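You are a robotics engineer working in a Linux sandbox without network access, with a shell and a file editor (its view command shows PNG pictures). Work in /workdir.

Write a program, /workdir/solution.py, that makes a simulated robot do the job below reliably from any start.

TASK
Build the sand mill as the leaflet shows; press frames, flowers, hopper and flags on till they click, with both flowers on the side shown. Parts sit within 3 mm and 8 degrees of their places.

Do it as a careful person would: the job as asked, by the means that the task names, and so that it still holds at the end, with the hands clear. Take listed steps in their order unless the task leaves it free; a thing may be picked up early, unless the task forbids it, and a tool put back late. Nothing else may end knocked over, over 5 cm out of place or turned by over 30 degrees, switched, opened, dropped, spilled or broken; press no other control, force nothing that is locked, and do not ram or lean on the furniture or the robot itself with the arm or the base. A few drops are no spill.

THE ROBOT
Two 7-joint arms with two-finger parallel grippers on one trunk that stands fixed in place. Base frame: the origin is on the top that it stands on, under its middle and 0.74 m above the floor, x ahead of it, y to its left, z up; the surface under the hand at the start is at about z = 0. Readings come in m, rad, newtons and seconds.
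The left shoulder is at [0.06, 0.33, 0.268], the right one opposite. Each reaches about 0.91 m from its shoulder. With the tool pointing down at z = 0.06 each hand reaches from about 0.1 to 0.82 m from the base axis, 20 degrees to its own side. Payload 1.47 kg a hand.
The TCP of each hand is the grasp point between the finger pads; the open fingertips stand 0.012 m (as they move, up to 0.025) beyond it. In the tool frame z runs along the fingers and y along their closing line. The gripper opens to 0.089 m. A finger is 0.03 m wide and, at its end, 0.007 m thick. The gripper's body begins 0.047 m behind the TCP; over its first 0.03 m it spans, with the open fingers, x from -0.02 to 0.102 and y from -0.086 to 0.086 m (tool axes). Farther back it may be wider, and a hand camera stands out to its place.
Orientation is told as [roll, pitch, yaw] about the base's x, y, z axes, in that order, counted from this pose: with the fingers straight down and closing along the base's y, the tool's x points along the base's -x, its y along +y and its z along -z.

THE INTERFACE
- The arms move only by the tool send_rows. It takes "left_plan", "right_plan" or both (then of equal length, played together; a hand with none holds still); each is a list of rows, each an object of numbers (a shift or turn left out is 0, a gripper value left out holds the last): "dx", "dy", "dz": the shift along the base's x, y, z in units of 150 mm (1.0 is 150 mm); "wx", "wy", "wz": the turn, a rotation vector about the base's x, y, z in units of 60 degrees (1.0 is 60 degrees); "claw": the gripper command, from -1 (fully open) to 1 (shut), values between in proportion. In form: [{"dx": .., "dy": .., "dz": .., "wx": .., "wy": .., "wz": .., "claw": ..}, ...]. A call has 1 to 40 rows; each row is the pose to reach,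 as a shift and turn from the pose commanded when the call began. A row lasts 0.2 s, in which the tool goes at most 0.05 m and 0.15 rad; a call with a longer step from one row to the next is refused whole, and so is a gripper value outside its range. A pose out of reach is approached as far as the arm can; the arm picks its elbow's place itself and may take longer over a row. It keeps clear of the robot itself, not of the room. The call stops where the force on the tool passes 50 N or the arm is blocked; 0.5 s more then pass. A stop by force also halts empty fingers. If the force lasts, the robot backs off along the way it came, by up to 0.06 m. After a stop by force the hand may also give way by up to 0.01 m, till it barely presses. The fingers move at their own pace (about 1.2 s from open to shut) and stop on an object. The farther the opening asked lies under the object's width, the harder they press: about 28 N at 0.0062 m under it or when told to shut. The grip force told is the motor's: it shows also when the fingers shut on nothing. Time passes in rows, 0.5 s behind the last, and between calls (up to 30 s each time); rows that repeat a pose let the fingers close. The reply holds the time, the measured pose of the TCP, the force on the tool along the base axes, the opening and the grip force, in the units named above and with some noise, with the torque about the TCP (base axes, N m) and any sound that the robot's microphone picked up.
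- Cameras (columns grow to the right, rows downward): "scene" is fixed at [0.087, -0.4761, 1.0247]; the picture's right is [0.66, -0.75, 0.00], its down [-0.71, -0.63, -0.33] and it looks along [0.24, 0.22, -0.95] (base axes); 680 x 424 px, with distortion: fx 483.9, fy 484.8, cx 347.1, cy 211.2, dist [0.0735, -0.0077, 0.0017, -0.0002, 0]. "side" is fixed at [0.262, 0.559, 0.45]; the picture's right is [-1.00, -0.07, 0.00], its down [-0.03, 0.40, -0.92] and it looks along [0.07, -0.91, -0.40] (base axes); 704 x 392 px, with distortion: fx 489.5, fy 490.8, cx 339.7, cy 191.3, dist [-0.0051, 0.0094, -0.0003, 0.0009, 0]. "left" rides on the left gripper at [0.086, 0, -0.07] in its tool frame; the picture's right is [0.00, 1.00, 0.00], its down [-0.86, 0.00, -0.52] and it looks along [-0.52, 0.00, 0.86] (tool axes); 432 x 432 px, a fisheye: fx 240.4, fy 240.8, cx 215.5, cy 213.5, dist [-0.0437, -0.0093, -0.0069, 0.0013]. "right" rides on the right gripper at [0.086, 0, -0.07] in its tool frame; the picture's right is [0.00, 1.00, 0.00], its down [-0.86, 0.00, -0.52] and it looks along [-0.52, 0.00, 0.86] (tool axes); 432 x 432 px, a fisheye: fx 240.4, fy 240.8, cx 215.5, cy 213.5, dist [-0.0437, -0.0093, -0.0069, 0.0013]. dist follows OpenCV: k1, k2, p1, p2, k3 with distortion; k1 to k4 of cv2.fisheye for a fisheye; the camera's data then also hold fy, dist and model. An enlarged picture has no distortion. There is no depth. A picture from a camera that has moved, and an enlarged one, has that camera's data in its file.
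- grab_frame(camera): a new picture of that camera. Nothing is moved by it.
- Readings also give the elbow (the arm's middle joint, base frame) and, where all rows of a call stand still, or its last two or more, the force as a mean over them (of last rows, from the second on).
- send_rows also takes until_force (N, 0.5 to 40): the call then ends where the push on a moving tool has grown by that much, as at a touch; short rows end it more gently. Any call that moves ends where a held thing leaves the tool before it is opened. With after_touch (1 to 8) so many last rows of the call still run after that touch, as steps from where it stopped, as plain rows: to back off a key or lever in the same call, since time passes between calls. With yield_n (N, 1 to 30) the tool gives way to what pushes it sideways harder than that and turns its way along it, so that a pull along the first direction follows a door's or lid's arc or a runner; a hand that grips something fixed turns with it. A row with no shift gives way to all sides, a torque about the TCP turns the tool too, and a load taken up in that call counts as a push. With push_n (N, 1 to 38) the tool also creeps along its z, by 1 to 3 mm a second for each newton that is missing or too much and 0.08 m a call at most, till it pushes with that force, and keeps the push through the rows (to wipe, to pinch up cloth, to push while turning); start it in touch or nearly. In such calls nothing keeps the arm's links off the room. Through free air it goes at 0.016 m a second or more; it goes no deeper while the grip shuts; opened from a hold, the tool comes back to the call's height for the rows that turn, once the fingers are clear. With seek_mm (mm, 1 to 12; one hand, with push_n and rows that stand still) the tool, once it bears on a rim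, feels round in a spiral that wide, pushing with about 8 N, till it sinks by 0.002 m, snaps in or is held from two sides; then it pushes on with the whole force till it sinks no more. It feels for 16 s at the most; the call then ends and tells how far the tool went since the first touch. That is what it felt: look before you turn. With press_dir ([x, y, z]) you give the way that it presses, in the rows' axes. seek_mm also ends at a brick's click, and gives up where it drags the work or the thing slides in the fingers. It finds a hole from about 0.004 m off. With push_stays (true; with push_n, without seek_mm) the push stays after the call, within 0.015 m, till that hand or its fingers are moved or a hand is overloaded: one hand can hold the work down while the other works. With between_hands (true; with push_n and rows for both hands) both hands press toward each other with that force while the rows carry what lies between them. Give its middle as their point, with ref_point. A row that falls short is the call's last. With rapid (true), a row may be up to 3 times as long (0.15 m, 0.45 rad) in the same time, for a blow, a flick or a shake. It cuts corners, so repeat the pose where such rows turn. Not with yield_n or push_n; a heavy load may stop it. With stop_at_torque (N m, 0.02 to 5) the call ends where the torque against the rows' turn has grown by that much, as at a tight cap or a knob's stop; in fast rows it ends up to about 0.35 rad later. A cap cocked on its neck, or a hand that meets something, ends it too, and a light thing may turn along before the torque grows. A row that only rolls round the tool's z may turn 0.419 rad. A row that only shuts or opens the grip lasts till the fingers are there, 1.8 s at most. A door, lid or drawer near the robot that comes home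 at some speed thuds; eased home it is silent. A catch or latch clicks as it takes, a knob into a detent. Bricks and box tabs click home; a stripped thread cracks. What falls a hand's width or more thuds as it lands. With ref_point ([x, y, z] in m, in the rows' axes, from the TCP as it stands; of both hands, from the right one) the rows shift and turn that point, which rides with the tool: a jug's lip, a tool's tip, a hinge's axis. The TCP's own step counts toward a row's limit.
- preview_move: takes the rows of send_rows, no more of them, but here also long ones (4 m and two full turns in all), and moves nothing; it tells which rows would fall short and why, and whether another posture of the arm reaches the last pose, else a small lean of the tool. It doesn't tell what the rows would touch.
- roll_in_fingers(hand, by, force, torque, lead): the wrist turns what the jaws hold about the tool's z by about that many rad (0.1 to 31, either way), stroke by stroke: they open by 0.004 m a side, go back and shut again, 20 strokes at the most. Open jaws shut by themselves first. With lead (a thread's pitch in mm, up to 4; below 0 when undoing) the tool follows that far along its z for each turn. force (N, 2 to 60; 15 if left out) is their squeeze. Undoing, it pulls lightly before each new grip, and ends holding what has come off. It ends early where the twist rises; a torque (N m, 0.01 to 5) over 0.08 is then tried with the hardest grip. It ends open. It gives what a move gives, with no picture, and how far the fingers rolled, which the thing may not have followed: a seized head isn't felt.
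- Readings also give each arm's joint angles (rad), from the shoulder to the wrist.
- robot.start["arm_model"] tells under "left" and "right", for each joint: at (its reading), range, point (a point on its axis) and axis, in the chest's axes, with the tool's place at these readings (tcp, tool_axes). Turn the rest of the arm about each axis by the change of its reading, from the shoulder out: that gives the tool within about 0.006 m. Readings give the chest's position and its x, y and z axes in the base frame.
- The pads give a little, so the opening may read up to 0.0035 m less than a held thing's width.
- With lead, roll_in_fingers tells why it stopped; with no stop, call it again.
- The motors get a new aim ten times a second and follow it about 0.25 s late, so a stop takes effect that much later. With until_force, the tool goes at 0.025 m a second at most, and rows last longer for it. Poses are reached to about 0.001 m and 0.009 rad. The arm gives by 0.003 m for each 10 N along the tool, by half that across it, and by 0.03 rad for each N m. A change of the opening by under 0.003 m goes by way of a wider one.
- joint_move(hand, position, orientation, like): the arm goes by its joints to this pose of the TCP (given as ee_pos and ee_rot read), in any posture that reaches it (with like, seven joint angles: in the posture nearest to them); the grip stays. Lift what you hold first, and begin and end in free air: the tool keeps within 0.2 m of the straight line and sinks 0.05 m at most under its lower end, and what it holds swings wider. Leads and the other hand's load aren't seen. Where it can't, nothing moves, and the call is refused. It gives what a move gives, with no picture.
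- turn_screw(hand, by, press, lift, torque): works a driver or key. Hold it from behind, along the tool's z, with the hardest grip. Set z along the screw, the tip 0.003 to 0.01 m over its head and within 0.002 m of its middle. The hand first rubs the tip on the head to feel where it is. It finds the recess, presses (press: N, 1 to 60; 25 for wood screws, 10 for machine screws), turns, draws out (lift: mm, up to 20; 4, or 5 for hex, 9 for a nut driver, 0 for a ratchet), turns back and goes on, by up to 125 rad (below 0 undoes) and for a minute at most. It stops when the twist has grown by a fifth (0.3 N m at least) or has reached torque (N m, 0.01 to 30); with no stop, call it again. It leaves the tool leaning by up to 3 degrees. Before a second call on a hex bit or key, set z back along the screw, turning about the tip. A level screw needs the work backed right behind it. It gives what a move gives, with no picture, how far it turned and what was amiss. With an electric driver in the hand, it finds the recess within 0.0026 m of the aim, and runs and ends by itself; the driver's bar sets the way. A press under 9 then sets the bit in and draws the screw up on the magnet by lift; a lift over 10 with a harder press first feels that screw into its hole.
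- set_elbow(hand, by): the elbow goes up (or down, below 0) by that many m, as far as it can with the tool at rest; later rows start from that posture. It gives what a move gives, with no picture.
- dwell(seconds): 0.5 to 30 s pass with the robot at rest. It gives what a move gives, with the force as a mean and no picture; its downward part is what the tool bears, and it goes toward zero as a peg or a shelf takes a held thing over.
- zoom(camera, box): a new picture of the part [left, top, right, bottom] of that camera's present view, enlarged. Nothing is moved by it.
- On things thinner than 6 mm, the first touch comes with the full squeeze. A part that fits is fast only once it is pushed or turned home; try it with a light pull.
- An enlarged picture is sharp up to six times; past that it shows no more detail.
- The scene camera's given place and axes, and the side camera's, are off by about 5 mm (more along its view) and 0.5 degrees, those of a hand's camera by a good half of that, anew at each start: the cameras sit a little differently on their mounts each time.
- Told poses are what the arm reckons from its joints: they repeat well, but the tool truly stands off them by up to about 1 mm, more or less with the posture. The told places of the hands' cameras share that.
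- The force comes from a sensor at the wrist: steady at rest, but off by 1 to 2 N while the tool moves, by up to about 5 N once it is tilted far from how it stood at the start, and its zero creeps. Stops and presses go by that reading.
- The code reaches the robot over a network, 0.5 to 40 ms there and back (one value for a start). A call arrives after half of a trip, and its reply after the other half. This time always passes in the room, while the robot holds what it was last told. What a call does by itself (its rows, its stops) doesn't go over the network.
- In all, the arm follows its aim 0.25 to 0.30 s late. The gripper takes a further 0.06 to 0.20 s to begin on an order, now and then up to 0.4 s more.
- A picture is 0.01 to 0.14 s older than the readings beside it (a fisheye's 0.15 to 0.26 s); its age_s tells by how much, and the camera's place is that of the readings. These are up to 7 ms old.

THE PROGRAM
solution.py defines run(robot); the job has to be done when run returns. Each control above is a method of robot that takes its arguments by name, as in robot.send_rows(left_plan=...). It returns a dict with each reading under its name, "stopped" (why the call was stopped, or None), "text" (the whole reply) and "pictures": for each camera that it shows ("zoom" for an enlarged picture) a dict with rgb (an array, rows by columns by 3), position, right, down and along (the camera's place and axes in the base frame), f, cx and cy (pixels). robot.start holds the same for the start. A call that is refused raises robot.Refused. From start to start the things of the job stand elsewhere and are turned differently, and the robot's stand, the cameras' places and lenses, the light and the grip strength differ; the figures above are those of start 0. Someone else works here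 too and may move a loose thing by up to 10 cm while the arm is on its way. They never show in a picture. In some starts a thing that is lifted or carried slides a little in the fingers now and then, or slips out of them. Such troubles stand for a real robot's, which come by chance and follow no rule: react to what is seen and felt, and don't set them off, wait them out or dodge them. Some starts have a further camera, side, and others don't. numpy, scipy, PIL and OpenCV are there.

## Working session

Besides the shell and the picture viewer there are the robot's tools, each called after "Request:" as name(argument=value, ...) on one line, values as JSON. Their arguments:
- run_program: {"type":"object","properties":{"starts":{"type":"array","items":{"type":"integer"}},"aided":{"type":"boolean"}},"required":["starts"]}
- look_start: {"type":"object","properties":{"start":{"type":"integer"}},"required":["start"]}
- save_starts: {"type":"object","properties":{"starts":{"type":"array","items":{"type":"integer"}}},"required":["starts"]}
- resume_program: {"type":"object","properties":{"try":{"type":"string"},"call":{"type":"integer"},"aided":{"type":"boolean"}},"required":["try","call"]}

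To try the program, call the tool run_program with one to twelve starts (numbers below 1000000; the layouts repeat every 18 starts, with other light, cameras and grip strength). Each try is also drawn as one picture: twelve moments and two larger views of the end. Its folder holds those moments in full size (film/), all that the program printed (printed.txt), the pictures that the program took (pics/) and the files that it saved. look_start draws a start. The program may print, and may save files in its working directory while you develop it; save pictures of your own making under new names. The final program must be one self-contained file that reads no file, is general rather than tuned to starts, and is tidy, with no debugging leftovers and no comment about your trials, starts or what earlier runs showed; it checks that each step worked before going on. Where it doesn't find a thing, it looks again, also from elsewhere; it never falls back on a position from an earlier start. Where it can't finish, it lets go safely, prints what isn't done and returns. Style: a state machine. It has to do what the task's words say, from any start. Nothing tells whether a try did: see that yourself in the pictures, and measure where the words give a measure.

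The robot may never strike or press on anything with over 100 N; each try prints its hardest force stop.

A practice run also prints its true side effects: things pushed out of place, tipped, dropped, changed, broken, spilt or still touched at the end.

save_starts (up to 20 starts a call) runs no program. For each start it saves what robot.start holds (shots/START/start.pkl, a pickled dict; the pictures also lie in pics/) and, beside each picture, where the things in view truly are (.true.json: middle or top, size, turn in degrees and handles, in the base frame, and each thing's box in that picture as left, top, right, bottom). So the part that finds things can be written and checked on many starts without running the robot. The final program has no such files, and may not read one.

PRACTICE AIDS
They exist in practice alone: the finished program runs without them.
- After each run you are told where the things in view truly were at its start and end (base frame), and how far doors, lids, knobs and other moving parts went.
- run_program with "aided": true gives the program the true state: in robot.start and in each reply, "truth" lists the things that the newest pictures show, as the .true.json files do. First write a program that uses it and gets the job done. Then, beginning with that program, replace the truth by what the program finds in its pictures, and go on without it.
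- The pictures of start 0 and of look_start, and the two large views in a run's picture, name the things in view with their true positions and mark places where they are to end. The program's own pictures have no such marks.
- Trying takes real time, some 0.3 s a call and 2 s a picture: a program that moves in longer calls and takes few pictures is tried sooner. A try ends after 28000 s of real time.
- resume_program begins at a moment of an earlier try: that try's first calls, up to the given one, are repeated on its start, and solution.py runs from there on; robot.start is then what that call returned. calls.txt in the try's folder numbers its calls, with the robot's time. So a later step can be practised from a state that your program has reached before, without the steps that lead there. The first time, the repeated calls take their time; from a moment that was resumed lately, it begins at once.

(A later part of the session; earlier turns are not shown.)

View /workdir/m0.png

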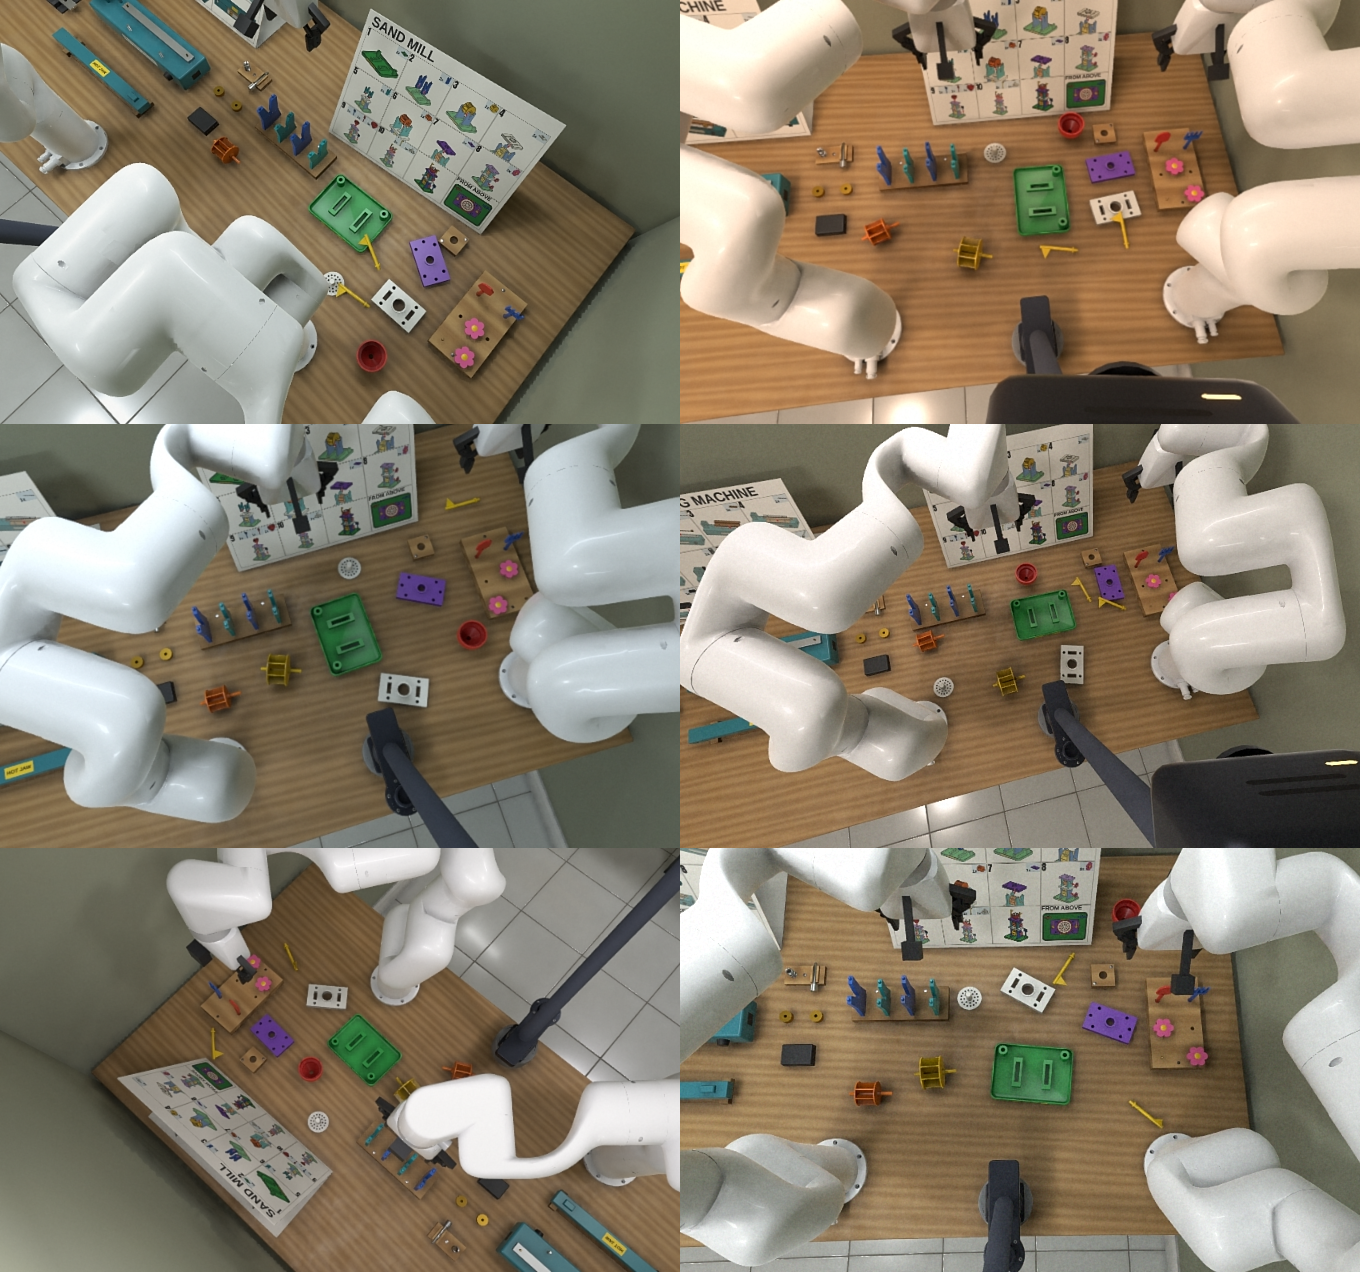

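View /workdir/m1.png

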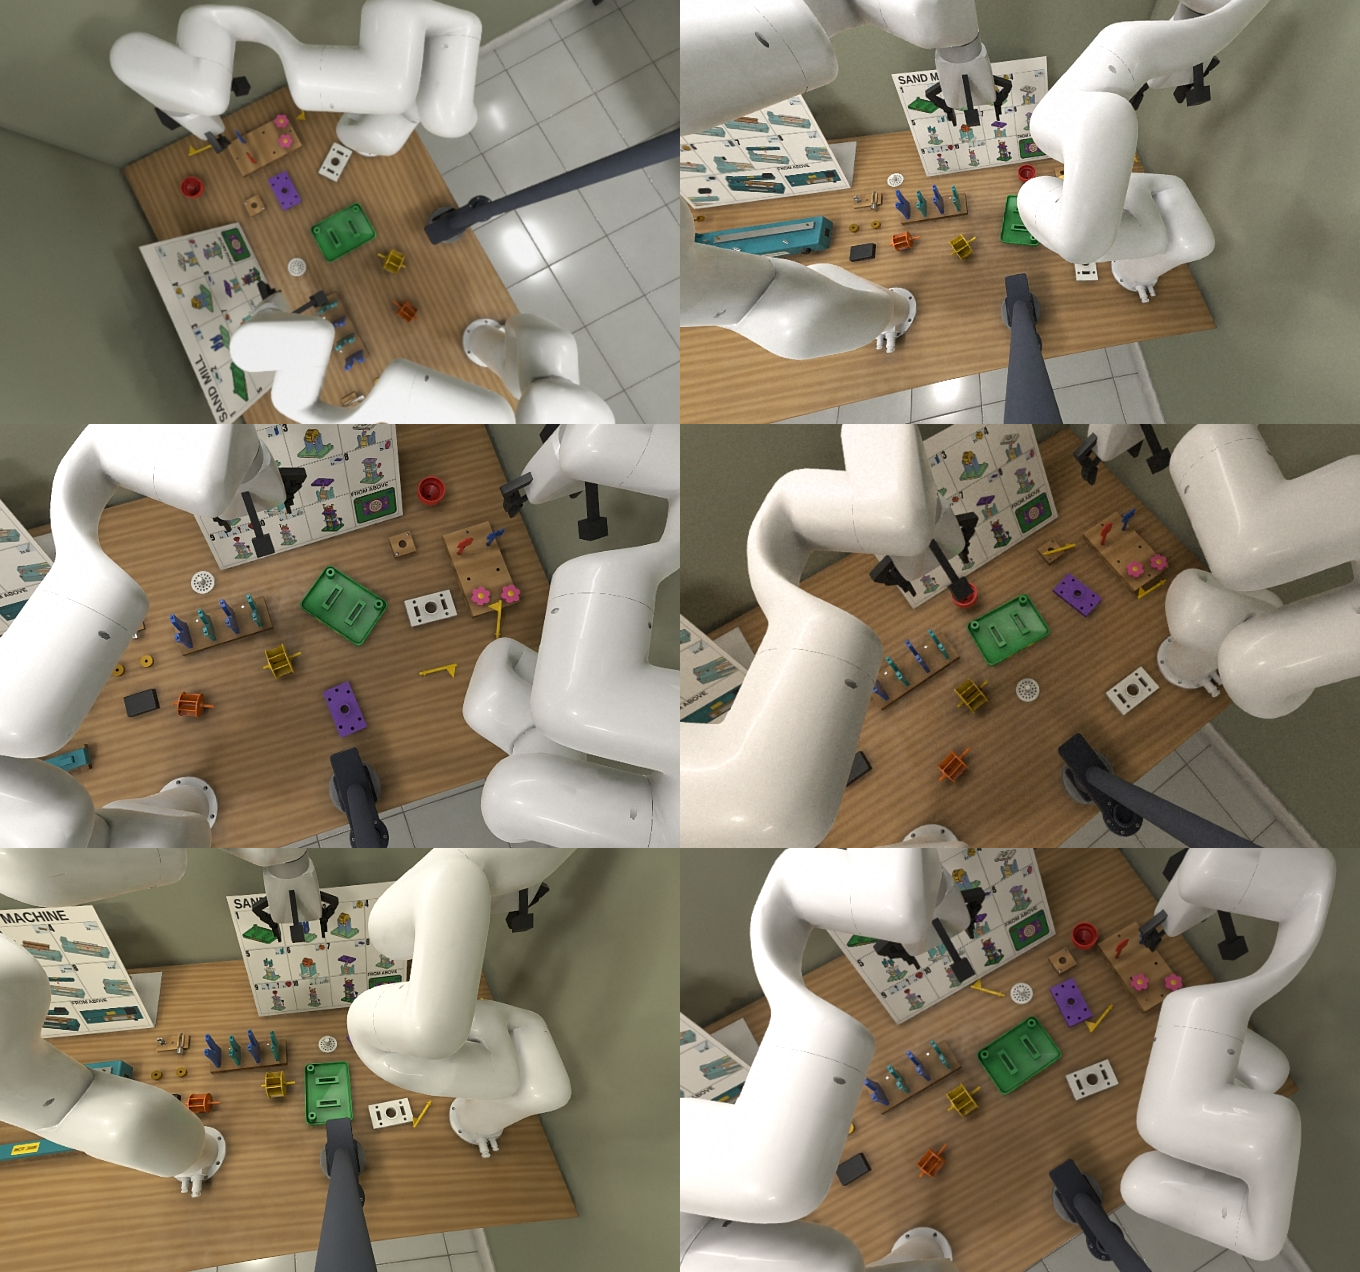

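View /workdir/m2.png

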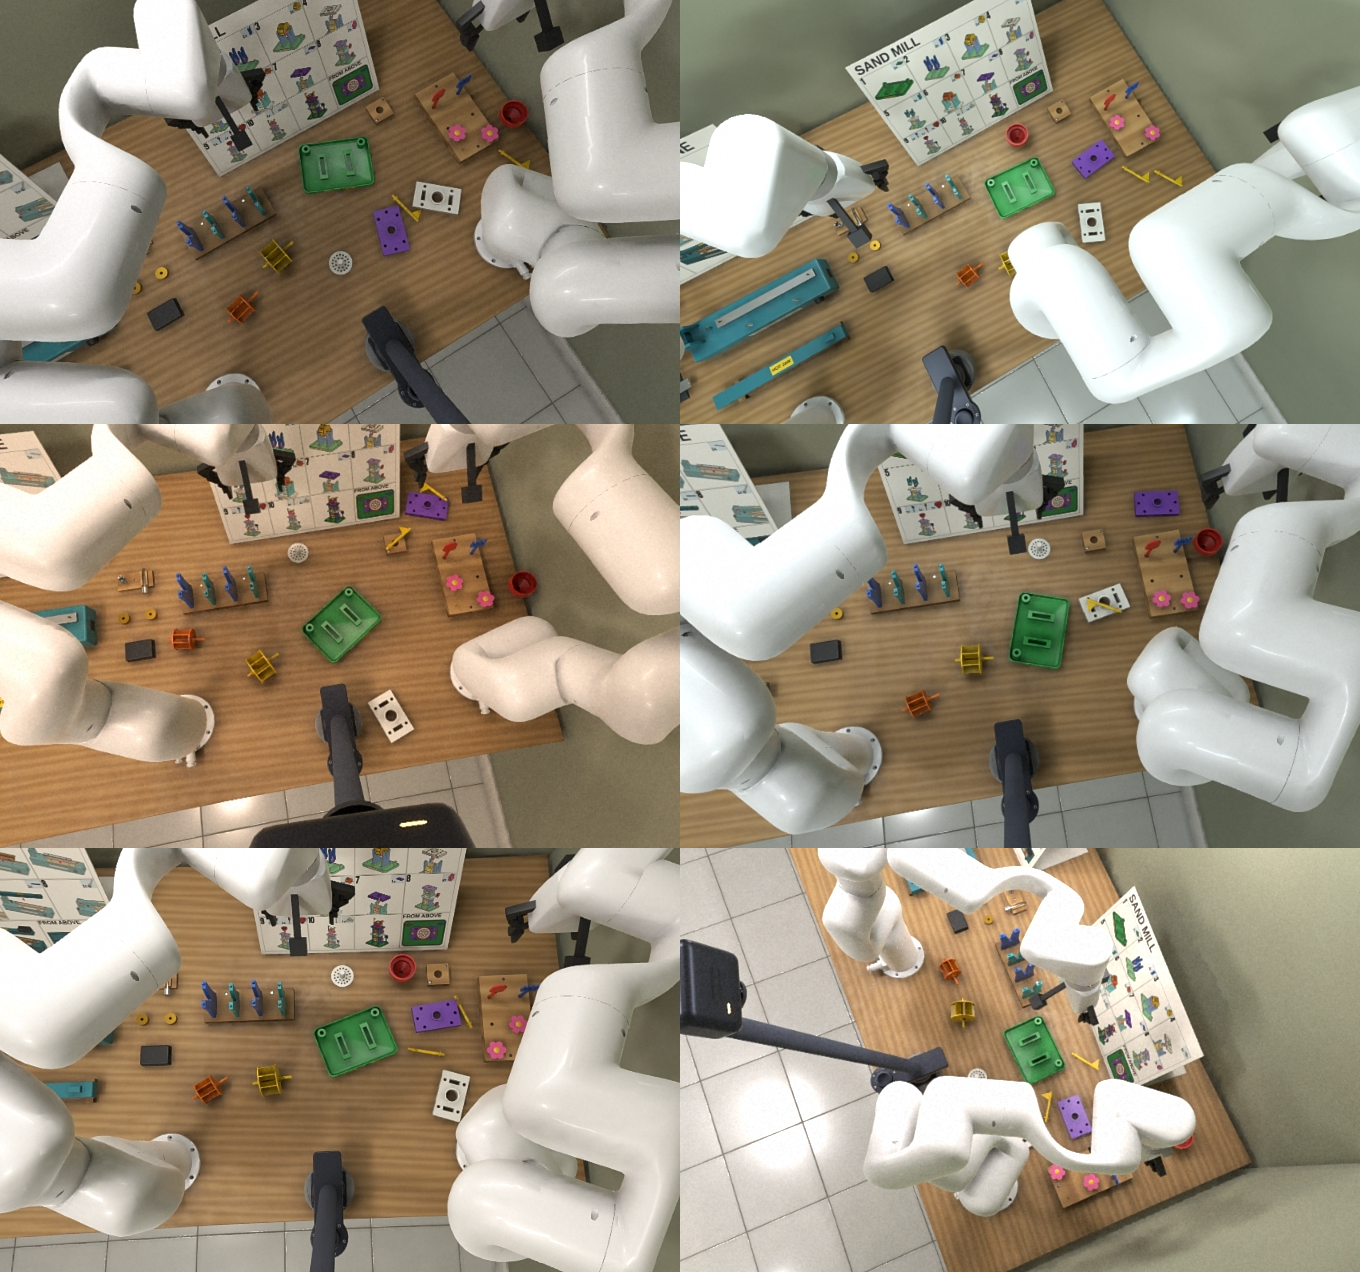

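```bash
cd /workdir; cat > t1.py <<'E'
import json,glob
T={}
for i in range(18):
    d={}
    for f in glob.glob(f'shots/{i}/pics/*.true.json'):
        for t in json.load(open(f))['things']:
            d[(t['name'],tuple(t['centre']))]=t
    T[i]=list(d.values())
names=sorted({t['name'] for i in T for t in T[i]})
for n in names:
    print(n,{tuple(t['size']) for i in T for t in T[i] if t['name']==n})
    print('   ',' | '.join(f"{i}: "+' ; '.join(f"{int(t['centre'][0]*1000)},{int(t['centre'][1]*1000)},{int(t['centre'][2]*1000)} y{t['yaw']:.0f} t{t['tilt']}" for t in T[i] if t['name']==n) for i in T))
E
python3 t1.py
cat > solution.py <<'E'
import numpy as np
from PIL import Image
def run(robot):
    print([a for a in dir(robot) if not a.startswith('_')])
    print(robot.start.get('truth'))
    r=robot.zoom(camera='scene',box=[320,0,575,240])
    print(r['text']); print({k:(v if k!='rgb' else v.shape) for k,v in r['pictures']['zoom'].items()})
    print(r.keys(), r['pictures'].keys())
    r=robot.zoom(camera='scene',box=[300,165,400,265])
E
```

```text
blue toy rake {(0.032, 0.008, 0.088)}
    0: 390,-628,48 y-90 t0 | 1: 390,-378,48 y-90 t0 | 2: 340,-378,48 y-90 t0 | 3: 340,-378,48 y-90 t0 | 4: 390,-628,48 y-90 t0 | 5: 390,-378,48 y-90 t0 | 6: 390,-478,48 y-90 t0 | 7: 340,-378,48 y-90 t0 | 8: 390,-428,48 y-90 t0 | 9: 390,-428,48 y-90 t0 | 10: 290,-378,48 y-90 t0 | 11: 390,-428,48 y-90 t0 | 12: 390,-428,48 y-90 t0 | 13: 390,-728,48 y-90 t0 | 14: 340,-378,48 y-90 t0 | 15: 390,-428,48 y-90 t0 | 16: 390,-428,48 y-90 t0 | 17: 340,-428,48 y-90 t0
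green mill base {(0.16, 0.115, 0.028)}
    0: 350,-245,14 y-89 t0 | 1: 303,-41,14 y179 t0 | 2: 257,12,14 y3 t0 | 3: 271,-31,14 y-91 t0 | 4: 248,-269,14 y-93 t0 | 5: 244,-53,14 y-96 t0 | 6: 263,-118,14 y-180 t0 | 7: 261,-46,14 y164 t0 | 8: 360,-91,14 y-142 t0 | 9: 349,-57,14 y-96 t0 | 10: 168,18,14 y-3 t0 | 11: 315,-55,14 y-87 t0 | 12: 390,-103,14 y-113 t0 | 13: 320,-357,14 y-94 t0 | 14: 225,-44,14 y-56 t0 | 15: 263,-97,14 y-18 t0 | 16: 306,-65,14 y-70 t0 | 17: 292,-51,14 y-88 t0
orange mill wheel {(0.048, 0.047, 0.083)}
    0: 269,58,23 y180 t90 | 1: 260,306,23 y-160 t90 | 2: 195,294,23 y180 t90 | 3: 268,274,23 y-174 t90 | 4: 139,-59,23 y-152 t90 | 5: 207,263,23 y179 t90 | 6: 214,150,23 y-155 t90 | 7: 247,295,23 y-174 t90 | 8: 251,262,23 y157 t90 | 9: 174,197,23 y-168 t90 | 10: 175,320,23 y175 t90 | 11: 215,213,23 y-160 t90 | 12: 218,219,23 y-164 t90 | 13: 187,-140,23 y-170 t90 | 14: 244,307,23 y171 t90 | 15: 146,174,23 y-165 t90 | 16: 213,244,23 y-150 t90 | 17: 169,230,23 y-175 t90
pink flower {(0.04, 0.037, 0.015)}
    0: 326,-595,30 y-84 t0 ; 270,-613,30 y-90 t0 | 1: 341,-340,30 y-70 t0 ; 273,-369,30 y-101 t0 | 2: 220,-312,30 y-90 t0 ; 290,-362,30 y-78 t0 | 3: 283,-338,30 y-113 t0 ; 220,-378,30 y-90 t0 | 4: 295,-567,30 y-97 t0 ; 270,-628,30 y-90 t0 | 5: 329,-316,30 y-91 t0 ; 270,-378,30 y-90 t0 | 6: 286,-423,30 y-91 t0 ; 269,-478,30 y-88 t0 | 7: 241,-318,30 y-96 t0 ; 234,-378,30 y-88 t0 | 8: 285,-368,30 y-85 t0 ; 270,-428,30 y-90 t0 | 9: 288,-372,30 y-91 t0 ; 270,-428,30 y-90 t0 | 10: 195,-319,30 y-92 t0 ; 170,-378,30 y-90 t0 | 11: 310,-366,30 y-105 t0 ; 270,-428,30 y-90 t0 | 12: 308,-367,30 y-98 t0 ; 270,-428,30 y-90 t0 | 13: 340,-664,30 y-93 t0 ; 270,-728,30 y-90 t0 | 14: 270,-317,30 y-81 t0 ; 220,-378,30 y-90 t0 | 15: 283,-369,30 y-88 t0 ; 270,-428,30 y-90 t0 | 16: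 270,-362,30 y-90 t0 ; 324,-413,30 y-85 t0 | 17: 220,-362,30 y-90 t0 ; 287,-417,30 y-64 t0
purple mill roof {(0.1, 0.058, 0.016)}
    0: 382,-444,8 y57 t0 | 1: 367,-206,8 y-84 t0 | 2: 308,-175,8 y-117 t0 | 3: 316,-231,8 y-2 t0 | 4: 374,-465,8 y-94 t0 | 5: 349,-215,8 y68 t0 | 6: 355,-303,8 y-91 t0 | 7: 282,-207,8 y-88 t0 | 8: 149,-26,8 y5 t0 | 9: 325,-236,8 y12 t0 | 10: 316,-105,8 y117 t0 | 11: 357,-218,8 y-6 t0 | 12: 199,-130,8 y162 t0 | 13: 291,-567,8 y-83 t0 | 14: 487,-303,8 y70 t0 | 15: 518,-417,8 y-98 t0 | 16: 356,-246,8 y-83 t0 | 17: 319,-253,8 y-92 t0
red toy spade {(0.03, 0.008, 0.098)}
    0: 390,-562,53 y-90 t0 | 1: 390,-312,53 y-90 t0 | 2: 340,-312,53 y-90 t0 | 3: 340,-312,53 y-90 t0 | 4: 390,-562,53 y-90 t0 | 5: 390,-312,53 y-90 t0 | 6: 390,-412,53 y-90 t0 | 7: 340,-312,53 y-90 t0 | 8: 390,-362,53 y-90 t0 | 9: 390,-362,53 y-90 t0 | 10: 290,-312,53 y-90 t0 | 11: 390,-362,53 y-90 t0 | 12: 390,-362,53 y-90 t0 | 13: 390,-662,53 y-90 t0 | 14: 340,-312,53 y-90 t0 | 15: 390,-362,53 y-90 t0 | 16: 390,-362,53 y-90 t0 | 17: 340,-362,53 y-90 t0
short teal frame {(0.008, 0.056, 0.079)}
    0: 395,-10,46 y-90 t0 ; 395,-110,46 y-90 t0 | 1: 395,240,46 y-90 t0 ; 395,140,46 y-90 t0 | 2: 345,240,46 y-90 t0 ; 345,140,46 y-90 t0 | 3: 345,240,46 y-90 t0 ; 345,140,46 y-90 t0 | 4: 395,-10,46 y-90 t0 ; 395,-110,46 y-90 t0 | 5: 395,240,46 y-90 t0 ; 395,140,46 y-90 t0 | 6: 395,140,46 y-90 t0 ; 395,40,46 y-90 t0 | 7: 345,240,46 y-90 t0 ; 345,140,46 y-90 t0 | 8: 395,190,46 y-90 t0 ; 395,90,46 y-90 t0 | 9: 395,190,46 y-90 t0 ; 395,90,46 y-90 t0 | 10: 295,240,46 y-90 t0 ; 295,140,46 y-90 t0 | 11: 395,190,46 y-90 t0 ; 395,90,46 y-90 t0 | 12: 395,190,46 y-90 t0 ; 395,90,46 y-90 t0 | 13: 395,-110,46 y-90 t0 ; 395,-210,46 y-90 t0 | 14: 345,240,46 y-90 t0 ; 345,140,46 y-90 t0 | 15: 395,190,46 y-90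 t0 ; 395,90,46 y-90 t0 | 16: 395,190,46 y-90 t0 ; 395,90,46 y-90 t0 | 17: 345,190,46 y-90 t0 ; 345,90,46 y-90 t0
tall blue frame {(0.008, 0.056, 0.097)}
    0: 395,40,55 y-90 t0 ; 395,-60,55 y-90 t0 | 1: 395,290,55 y-90 t0 ; 395,190,55 y-90 t0 | 2: 345,290,55 y-90 t0 ; 345,190,55 y-90 t0 | 3: 345,290,55 y-90 t0 ; 345,190,55 y-90 t0 | 4: 395,40,55 y-90 t0 ; 395,-60,55 y-90 t0 | 5: 395,290,55 y-90 t0 ; 395,190,55 y-90 t0 | 6: 395,190,55 y-90 t0 ; 395,90,55 y-90 t0 | 7: 345,290,55 y-90 t0 ; 345,190,55 y-90 t0 | 8: 395,240,55 y-90 t0 ; 395,140,55 y-90 t0 | 9: 395,240,55 y-90 t0 ; 395,140,55 y-90 t0 | 10: 295,290,55 y-90 t0 ; 295,190,55 y-90 t0 | 11: 395,240,55 y-90 t0 ; 395,140,55 y-90 t0 | 12: 395,240,55 y-90 t0 ; 395,140,55 y-90 t0 | 13: 395,-60,55 y-90 t0 ; 395,-160,55 y-90 t0 | 14: 345,290,55 y-90 t0 ; 345,190,55 y-90 t0 | 15: 395,240,55 y-90 t0 ; 395,140,55 y-90 t0 | 16: 395,240,55 y-90 t0 ; 395,140,55 y-90 t0 | 17: 345,240,55 y-90 t0 ; 345,140,55 y-90 t0
white mill floor {(0.1, 0.058, 0.016)}
    0: 265,-455,8 y-90 t0 | 1: 267,-201,8 y-83 t0 | 2: 108,-70,8 y-113 t0 | 3: 121,-71,8 y-16 t0 | 4: 206,-432,8 y-53 t0 | 5: 422,-47,8 y60 t0 | 6: 188,-308,8 y-146 t0 | 7: 98,-198,8 y172 t0 | 8: 297,-266,8 y-93 t0 | 9: 78,-189,8 y-90 t0 | 10: 95,-129,8 y95 t0 | 11: 184,-161,8 y-100 t0 | 12: 209,-255,8 y-131 t0 | 13: 148,-475,8 y156 t0 | 14: -2,-116,8 y21 t0 | 15: 301,-250,8 y-78 t0 | 16: 179,-265,8 y-18 t0 | 17: 167,-230,8 y-84 t0
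white sieve {(0.05, 0.049, 0.028)}
    0: 208,-321,14 y-178 t0 | 1: 431,52,14 y-86 t0 | 2: 401,-39,14 y-159 t0 | 3: 144,262,14 y-162 t0 | 4: 456,-233,14 y-13 t0 | 5: 408,75,14 y53 t0 | 6: 425,-94,14 y-1 t0 | 7: 475,337,14 y-63 t0 | 8: 503,184,14 y-96 t0 | 9: 212,-10,14 y157 t0 | 10: 306,6,14 y-138 t0 | 11: 436,-135,14 y-66 t0 | 12: 195,1,14 y-4 t0 | 13: 168,-380,14 y22 t0 | 14: 420,30,14 y63 t0 | 15: 454,-129,14 y63 t0 | 16: 458,-42,14 y-76 t0 | 17: 126,-62,14 y-16 t0
yellow flag {(0.011, 0.032, 0.081)}
    0: 209,-373,5 y18 t89 ; 307,-336,7 y-8 t76 | 1: 214,-200,10 y-35 t79 ; 179,-65,4 y-32 t92 | 2: 157,-413,4 y-8 t92 ; 487,-331,4 y18 t92 | 3: 250,-216,5 y-20 t79 ; 314,-150,4 y-98 t92 | 4: 479,-553,4 y-63 t92 ; 185,-578,15 y156 t92 | 5: 162,-279,15 y-40 t92 ; 465,-133,4 y37 t92 | 6: 208,-501,4 y6 t92 ; 508,-533,4 y-76 t92 | 7: 355,-194,12 y-39 t76 ; 407,-433,4 y-137 t92 | 8: 159,-237,4 y-164 t92 ; 232,-383,16 y-37 t69 | 9: 240,-385,13 y176 t92 ; 446,-272,13 y160 t94 | 10: 355,-452,4 y-85 t92 ; 90,-201,13 y-135 t92 | 11: 488,-81,4 y-30 t92 ; 300,-254,4 y38 t92 | 12: 198,-461,4 y92 t92 ; 229,-194,4 y84 t92 | 13: 205,-652,4 y100 t92 ; 153,-719,4 y101 t92 | 14: 515,-321,10 y-105 t102 ; 415,-208,17 y-157 t93 | 15: 284,-241,17 y-30 t90 ; 193,-367,4 y-130 t92 | 16: 276,-218,15 y169 t92 ; 363,-305,15 y113 t92 | 17: 412,-125,4 y-164 t92 ; 259,-198,4 y-53 t92
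yellow mill wheel {(0.064, 0.062, 0.083)}
    0: 153,-165,31 y173 t90 | 1: 189,115,31 y164 t90 | 2: 215,161,31 y160 t90 | 3: 114,97,31 y-177 t90 | 4: 261,-121,31 y170 t90 | 5: 245,138,31 y-176 t90 | 6: 183,15,31 y-143 t90 | 7: 198,133,31 y-153 t90 | 8: 282,66,31 y-175 t90 | 9: 268,91,31 y-174 t90 | 10: 197,138,31 y179 t90 | 11: 291,95,31 y-175 t90 | 12: 274,106,31 y-168 t90 | 13: 159,-251,31 y176 t90 | 14: 155,144,31 y-152 t90 | 15: 217,52,31 y174 t90 | 16: 224,114,31 y-172 t90 | 17: 155,107,31 y160 t90
```

Request:
run_program(starts=[0], aided=true)

```text
start 0: the program ran to its end; ended at 0 s after 2 calls; force stops 0; side effects: none; picture: runs/002_start0/film.png
truly, at the start (base frame, m): green mill base middle [0.35, -0.245, 0.014], turned -89.0 degrees; white mill floor middle [0.265, -0.455, 0.008], turned -90.0 degrees; purple mill roof middle [0.382, -0.444, 0.008], turned 57.0 degrees; yellow mill wheel middle [0.153, -0.165, 0.031], turned 173.0 degrees; orange mill wheel middle [0.269, 0.058, 0.023], turned 180.0 degrees; red toy spade middle [0.39, -0.562, 0.053], turned -90.0 degrees; blue toy rake middle [0.39, -0.628, 0.048], turned -90.0 degrees; white sieve middle [0.208, -0.321, 0.014], turned -178.0 degrees; tall blue frame middle [0.395, 0.04, 0.055], turned -90.0 degrees; short teal frame middle [0.395, -0.01, 0.046], turned -90.0 degrees; tall blue frame middle [0.395, -0.06, 0.055], turned -90.0 degrees; short teal frame middle [0.395, -0.11, 0.046], turned -90.0 degrees; pink flower middle [0.326, -0.595, 0.03], turned -84.0 degrees; yellow flag middle [0.209, -0.373, 0.005], turned 18.0 degrees; pink flower middle [0.27, -0.613, 0.03], turned -90.0 degrees; yellow flag middle [0.307, -0.336, 0.007], turned -8.0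 degrees
truly, at the end (base frame, m): green mill base middle [0.35, -0.245, 0.014], turned -89.0 degrees; white mill floor middle [0.265, -0.455, 0.008], turned -90.0 degrees; purple mill roof middle [0.382, -0.444, 0.008], turned 57.0 degrees; yellow mill wheel middle [0.153, -0.165, 0.031], turned 173.0 degrees; orange mill wheel middle [0.269, 0.058, 0.023], turned 180.0 degrees; red toy spade middle [0.39, -0.562, 0.053], turned -90.0 degrees; blue toy rake middle [0.39, -0.628, 0.048], turned -90.0 degrees; white sieve middle [0.208, -0.321, 0.014], turned -178.0 degrees; tall blue frame middle [0.395, 0.04, 0.055], turned -90.0 degrees; short teal frame middle [0.395, -0.01, 0.046], turned -90.0 degrees; tall blue frame middle [0.395, -0.06, 0.055], turned -90.0 degrees; short teal frame middle [0.395, -0.11, 0.046], turned -90.0 degrees; pink flower middle [0.326, -0.595, 0.03], turned -84.0 degrees; yellow flag middle [0.209, -0.373, 0.005], turned 18.0 degrees; pink flower middle [0.27, -0.613, 0.03], turned -90.0 degrees; yellow flag middle [0.307, -0.336, 0.007], turned -8.0 degrees
_z': [0.0, 0.016]}, {'name': 'purple mill roof', 'centre': [0.382, -0.444, 0.008], 'size': [0.1, 0.058, 0.016], 'yaw': 57.0, 'tilt': 0, 'foot_top_z': [0.0, 0.016]}, {'name': 'yellow mill wheel', 'centre': [0.153, -0.165, 0.031], 'size': [0.064, 0.062, 0.083], 'yaw': 173.0, 'tilt': 90, 'foot_top_z': [-0.007, 0.069]}, {'name': 'orange mill wheel', 'centre': [0.269, 0.058, 0.023], 'size': [0.048, 0.047, 0.083], 'yaw': 180.0, 'tilt': 90, 'foot_top_z': [-0.005, 0.052]}, {'name': 'red toy spade', 'centre': [0.39, -0.562, 0.053], 'size': [0.03, 0.008, 0.098], 'yaw': -90.0, 'tilt': 0, 'foot_top_z': [0.004, 0.102]}, {'name': 'blue toy rake', 'centre': [0.39, -0.628, 0.048], 'size': [0.032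, 0.008, 0.088], 'yaw': -90.0, 'tilt': 0, 'foot_top_z': [0.004, 0.092]}, {'name': 'white sieve', 'centre': [0.208, -0.321, 0.014], 'size': [0.05, 0.049, 0.028], 'yaw': -178.0, 'tilt': 0, 'foot_top_z': [0.0, 0.028]}, {'name': 'tall blue frame', 'centre': [0.395, 0.04, 0.055], 'size': [0.008, 0.056, 0.097], 'yaw': -90.0, 'tilt': 0, 'foot_top_z': [0.006, 0.103]}, {'name': 'short teal frame', 'centre': [0.395, -0.01, 0.046], 'size': [0.008, 0.056, 0.079], 'yaw': -90.0, 'tilt': 0, 'foot_top_z': [0.006, 0.085]}, {'name': 'tall blue frame', 'centre': [0.395, -0.06, 0.055], 'size': [0.008, 0.056, 0.097], 'yaw': -90.0, 'tilt': 0, 'foot_top_z': [0.006, 0.103]}, {'name': 'short teal frame', 'centre': [0.395, -0.11, 0.046], 'size': [0.008, 0.056, 0.079], 'yaw': -90.0, 'tilt': 0, 'foot_top_z': [0.006, 0.085]}, {'name': 'pink flower', 'centre': [0.326, -0.595, 0.03], 'size': [0.04, 0.037, 0.015], 'yaw': -84.0, 'tilt': 0, 'foot_top_z': [0.022, 0.037]}, {'name': 'yellow flag', 'centre': [0.209, -0.373, 0.005], 'size': [0.011, 0.032, 0.081], 'yaw': 18.0, 'tilt': 89, 'foot_top_z': [-0.003, 0.014]}, {'name': 'pink flower', 'centre': [0.27, -0.613, 0.03], 'size': [0.04, 0.037, 0.015], 'yaw': -90.0, 'tilt': 0, 'foot_top_z': [0.022, 0.037]}, {'name': 'yellow flag', 'centre': [0.307, -0.336, 0.007], 'size': [0.011, 0.032, 0.081], 'yaw': -8.0, 'tilt': 76, 'foot_top_z': [-0.016, 0.031]}]
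1.79 times; it has an f, cx and cy of its own
{'position': array([ 0.087 , -0.4761,  1.0247]), 'right': array([ 0.6612, -0.7502,  0.    ]), 'down': array([-0.7094, -0.6252, -0.3255]), 'along': array([ 0.2442,  0.2152, -0.9455]), 'f': 864.0, 'cx': 163.8, 'cy': 372.1, 'age_s': 0.033, 'rgb': (423, 680, 3)}
dict_keys(['stopped', 'text', '1.79 times; it has an f, cx and cy of its own', 'truth', 'pictures']) dict_keys(['zoom'])
```

```bash
cd /workdir; ls -R runs; head -c 600 runs/002_start0/printed.txt; cat runs/002_start0/calls.txt
```

```text
runs:
002_start0

runs/002_start0:
calls.txt
film
film.png
pics
printed.txt
solution.py

runs/002_start0/film:
00_0s.png
01_0s.png
02_0s.png
03_0s.png
04_0s.png
05_0s.png
06_0s.png
07_0s.png
08_0s.png
09_0s.png
10_0s.png
11_0s.png

runs/002_start0/pics:
000_left.json
000_left.png
000_right.json
000_right.png
000_scene.json
000_scene.png
000_side.json
000_side.png
001_zoom.json
001_zoom.png
002_zoom.json
002_zoom.png
['Refused', 'start']
[{'name': 'green mill base', 'centre': [0.35, -0.245, 0.014], 'size': [0.16, 0.115, 0.028], 'yaw': -89.0, 'tilt': 0, 'foot_top_z': [0.0, 0.028]}, {'name': 'white mill floor', 'centre': [0.265, -0.455, 0.008], 'size': [0.1, 0.058, 0.016], 'yaw': -90.0, 'tilt': 0, 'foot_top_z': [0.0, 0.016]}, {'name': 'purple mill roof', 'centre': [0.382, -0.444, 0.008], 'size': [0.1, 0.058, 0.016], 'yaw': 57.0, 'tilt': 0, 'foot_top_z': [0.0, 0.016]}, {'name': 'yellow mill wheel', 'centre': [0.153, -0.165, 0.031], 'size': [0.064, 0.062, 0.083], 'yaw': 173.0, 'tilt': 90, 'foot_top_z': [-0.0071 0.1 s zoom
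2 0.1 s zoom
```

View /workdir/runs/002_start0/film.png

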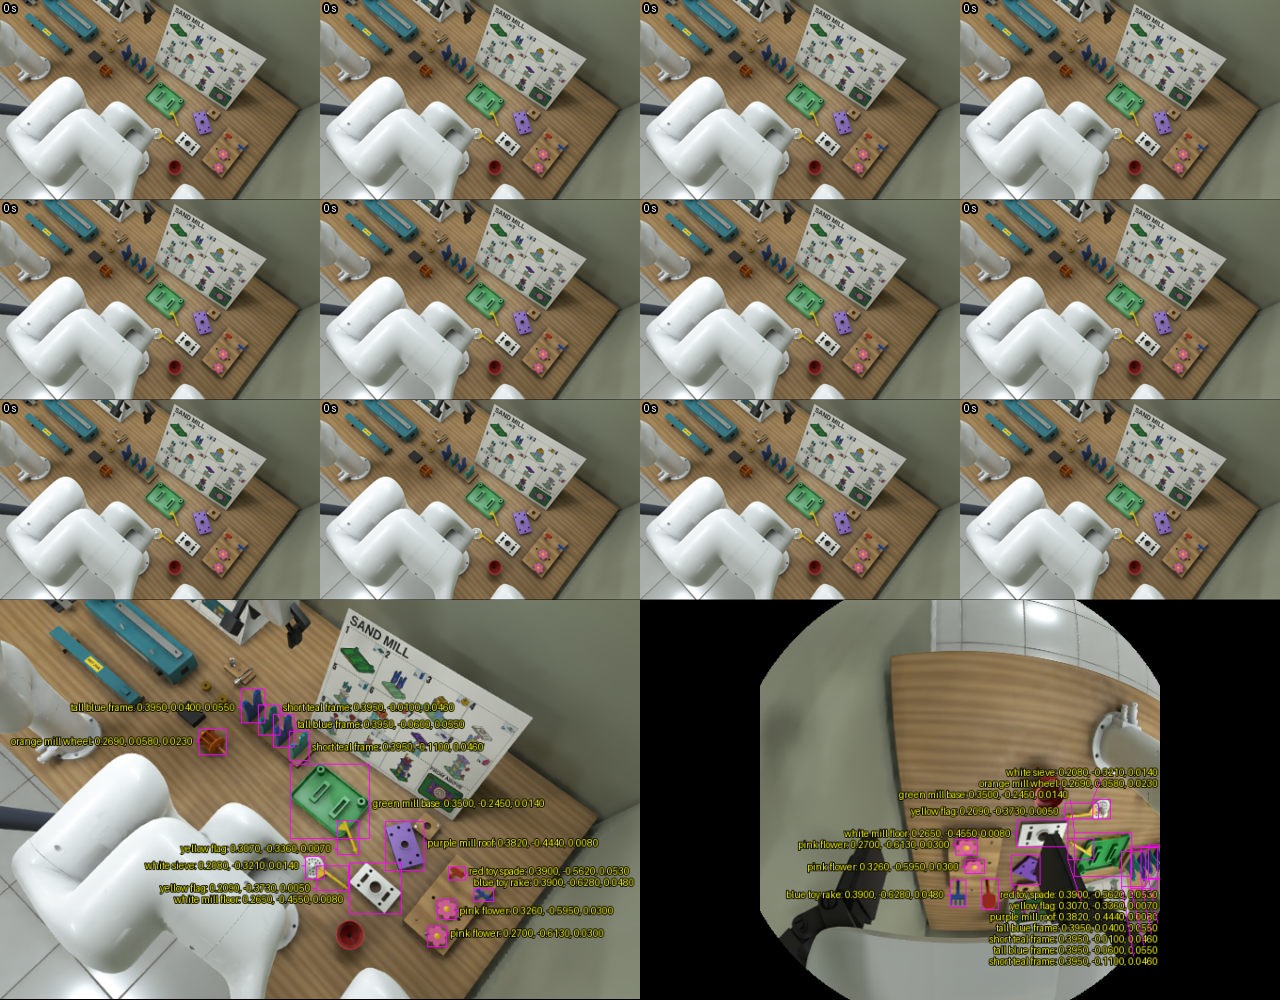

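View /workdir/runs/002_start0/pics/001_zoom.png

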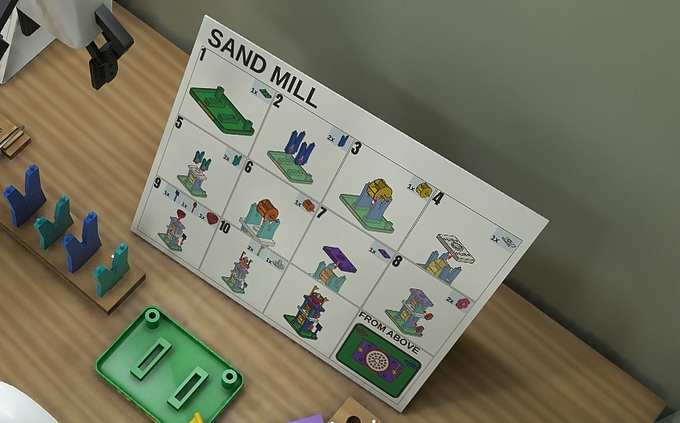

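View /workdir/runs/002_start0/pics/002_zoom.png

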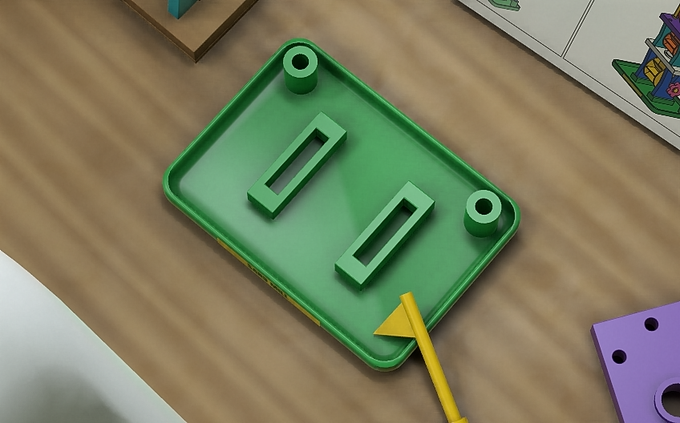

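```bash
cd /workdir; cat > solution.py <<'E'
import numpy as np
from PIL import Image
def run(robot):
    for c in [(382,62),(424,84),(465,112),(515,140),(365,95),(402,122),(445,150),(492,175),(353,128),(388,153),(426,180),(468,203)]:
        r=robot.zoom(camera='scene',box=[c[0]-32,c[1]-32,c[0]+32,c[1]+32])
    print(r['text'])
    for c in [(290,130),(226,150),(345,290),(400,305),(440,255),(372,355),(495,305),(470,342)]:
        r=robot.zoom(camera='scene',box=[c[0]-35,c[1]-35,c[0]+35,c[1]+35])
    for c in [(275,285),(365,340),(437,250),(345,155),(400,205)]:
        h=55 if c[0]==275 else 33
        r=robot.zoom(camera='side',box=[c[0]-h,c[1]-h,c[0]+h,c[1]+h])
    for c in [(230,305),(312,205),(355,228)]:
        h=36
        r=robot.zoom(camera='right',box=[c[0]-h,c[1]-h,c[0]+h,c[1]+h])
        print(r['text']); print({k:(v if k!='rgb' else v.shape) for k,v in r['pictures']['zoom'].items()})
E
```

```text
(no output)
```

Request:
run_program(starts=[0], aided=true)

```text
start 0: the program ran to its end; ended at 1 s after 28 calls; force stops 0; side effects: none; picture: runs/003_start0/film.png
truly, at the start (base frame, m): green mill base middle [0.35, -0.245, 0.014], turned -89.0 degrees; white mill floor middle [0.265, -0.455, 0.008], turned -90.0 degrees; purple mill roof middle [0.382, -0.444, 0.008], turned 57.0 degrees; yellow mill wheel middle [0.153, -0.165, 0.031], turned 173.0 degrees; orange mill wheel middle [0.269, 0.058, 0.023], turned 180.0 degrees; red toy spade middle [0.39, -0.562, 0.053], turned -90.0 degrees; blue toy rake middle [0.39, -0.628, 0.048], turned -90.0 degrees; white sieve middle [0.208, -0.321, 0.014], turned -178.0 degrees; tall blue frame middle [0.395, 0.04, 0.055], turned -90.0 degrees; short teal frame middle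 [0.395, -0.01, 0.046], turned -90.0 degrees; tall blue frame middle [0.395, -0.06, 0.055], turned -90.0 degrees; short teal frame middle [0.395, -0.11, 0.046], turned -90.0 degrees; pink flower middle [0.326, -0.595, 0.03], turned -84.0 degrees; yellow flag middle [0.209, -0.373, 0.005], turned 18.0 degrees; pink flower middle [0.27, -0.613, 0.03], turned -90.0 degrees; yellow flag middle [0.307, -0.336, 0.007], turned -8.0 degrees
truly, at the end (base frame, m): green mill base middle [0.35, -0.245, 0.014], turned -89.0 degrees; white mill floor middle [0.265, -0.455, 0.008], turned -90.0 degrees; purple mill roof middle [0.382, -0.444, 0.008], turned 57.0 degrees; yellow mill wheel middle [0.153, -0.165, 0.031], turned 173.0 degrees; orange mill wheel middle [0.269, 0.058, 0.023], turned 180.0 degrees; red toy spade middle [0.39, -0.562, 0.053], turned -90.0 degrees; blue toy rake middle [0.39, -0.628, 0.048], turned -90.0 degrees; white sieve middle [0.208, -0.321, 0.014], turned -178.0 degrees; tall blue frame middle [0.395, 0.04, 0.055], turned -90.0 degrees; short teal frame middle [0.395, -0.01, 0.046], turned -90.0 degrees; tall blue frame middle [0.395, -0.06, 0.055], turned -90.0 degrees; short teal frame middle [0.395, -0.11, 0.046], turned -90.0 degrees; pink flower middle [0.326, -0.595, 0.03], turned -84.0 degrees; yellow flag middle [0.209, -0.373, 0.005], turned 18.0 degrees; pink flower middle [0.27, -0.613, 0.03], turned -90.0 degrees; yellow flag middle [0.307, -0.336, 0.007], turned -8.0 degrees
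6.64 times; it has an f, cx and cy of its own
4.83 times; it has an f, cx and cy of its own
{'position': array([-0.0201, -0.6232,  0.3333]), 'right': array([-2.0e-04,  1.0e+00, -1.6e-03]), 'down': array([0.8557, 0.001 , 0.5174]), 'along': array([ 0.5174, -0.0012, -0.8557]), 'f': 1161.7, 'cx': 134.6, 'cy': -273.8, 'age_s': 0.213, 'rgb': (432, 432, 3)}
4.75 times; it has an f, cx and cy of its own
{'position': array([-0.0201, -0.6232,  0.3333]), 'right': array([-2.0e-04,  1.0e+00, -1.6e-03]), 'down': array([0.8557, 0.001 , 0.5174]), 'along': array([ 0.5174, -0.0012, -0.8557]), 'f': 1140.7, 'cx': -294.3, 'cy': 263.0, 'age_s': 0.233, 'rgb': (432, 432, 3)}
3.63 times; it has an f, cx and cy of its own
{'position': array([-0.0201, -0.6232,  0.3333]), 'right': array([-2.0e-04,  1.0e+00, -1.6e-03]), 'down': array([0.8557, 0.001 , 0.5174]), 'along': array([ 0.5174, -0.0013, -0.8557]), 'f': 872.6, 'cx': -405.3, 'cy': 145.6, 'age_s': 0.22, 'rgb': (432, 432, 3)}
```

```bash
cd /workdir; cat > mont.py <<'E'
import sys
from PIL import Image
def mont(files,out,cols,crop=None,size=None,rot=0):
    ims=[Image.open(f).convert('RGB') if isinstance(f,str) else f for f in files]
    if rot: ims=[i.rotate(rot,Image.BICUBIC) for i in ims]
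    if crop: ims=[i.crop(((i.width-i.height)//2,0,(i.width+i.height)//2,i.height)) for i in ims]
    if size: ims=[i.resize((int(i.width*size),int(i.height*size)),Image.LANCZOS) for i in ims]
    w=max(i.width for i in ims);h=max(i.height for i in ims)
    im=Image.new('RGB',(w*cols,h*((len(ims)+cols-1)//cols)))
    for k,i in enumerate(ims): im.paste(i,((k%cols)*w,(k//cols)*h))
    im.save(out)
if __name__=='__main__':
    mont(sys.argv[3:],sys.argv[1],int(sys.argv[2]))
E
python3 -c "
from mont import *
d='runs/003_start0/pics/%03d_zoom.png'
mont([d%i for i in range(1,13)],'a.png',4,crop=1,rot=28)
mont([d%i for i in range(13,29)],'b.png',4,crop=1)
"
```

```text
(no output)
```

View /workdir/a.png

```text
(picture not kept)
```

View /workdir/b.png

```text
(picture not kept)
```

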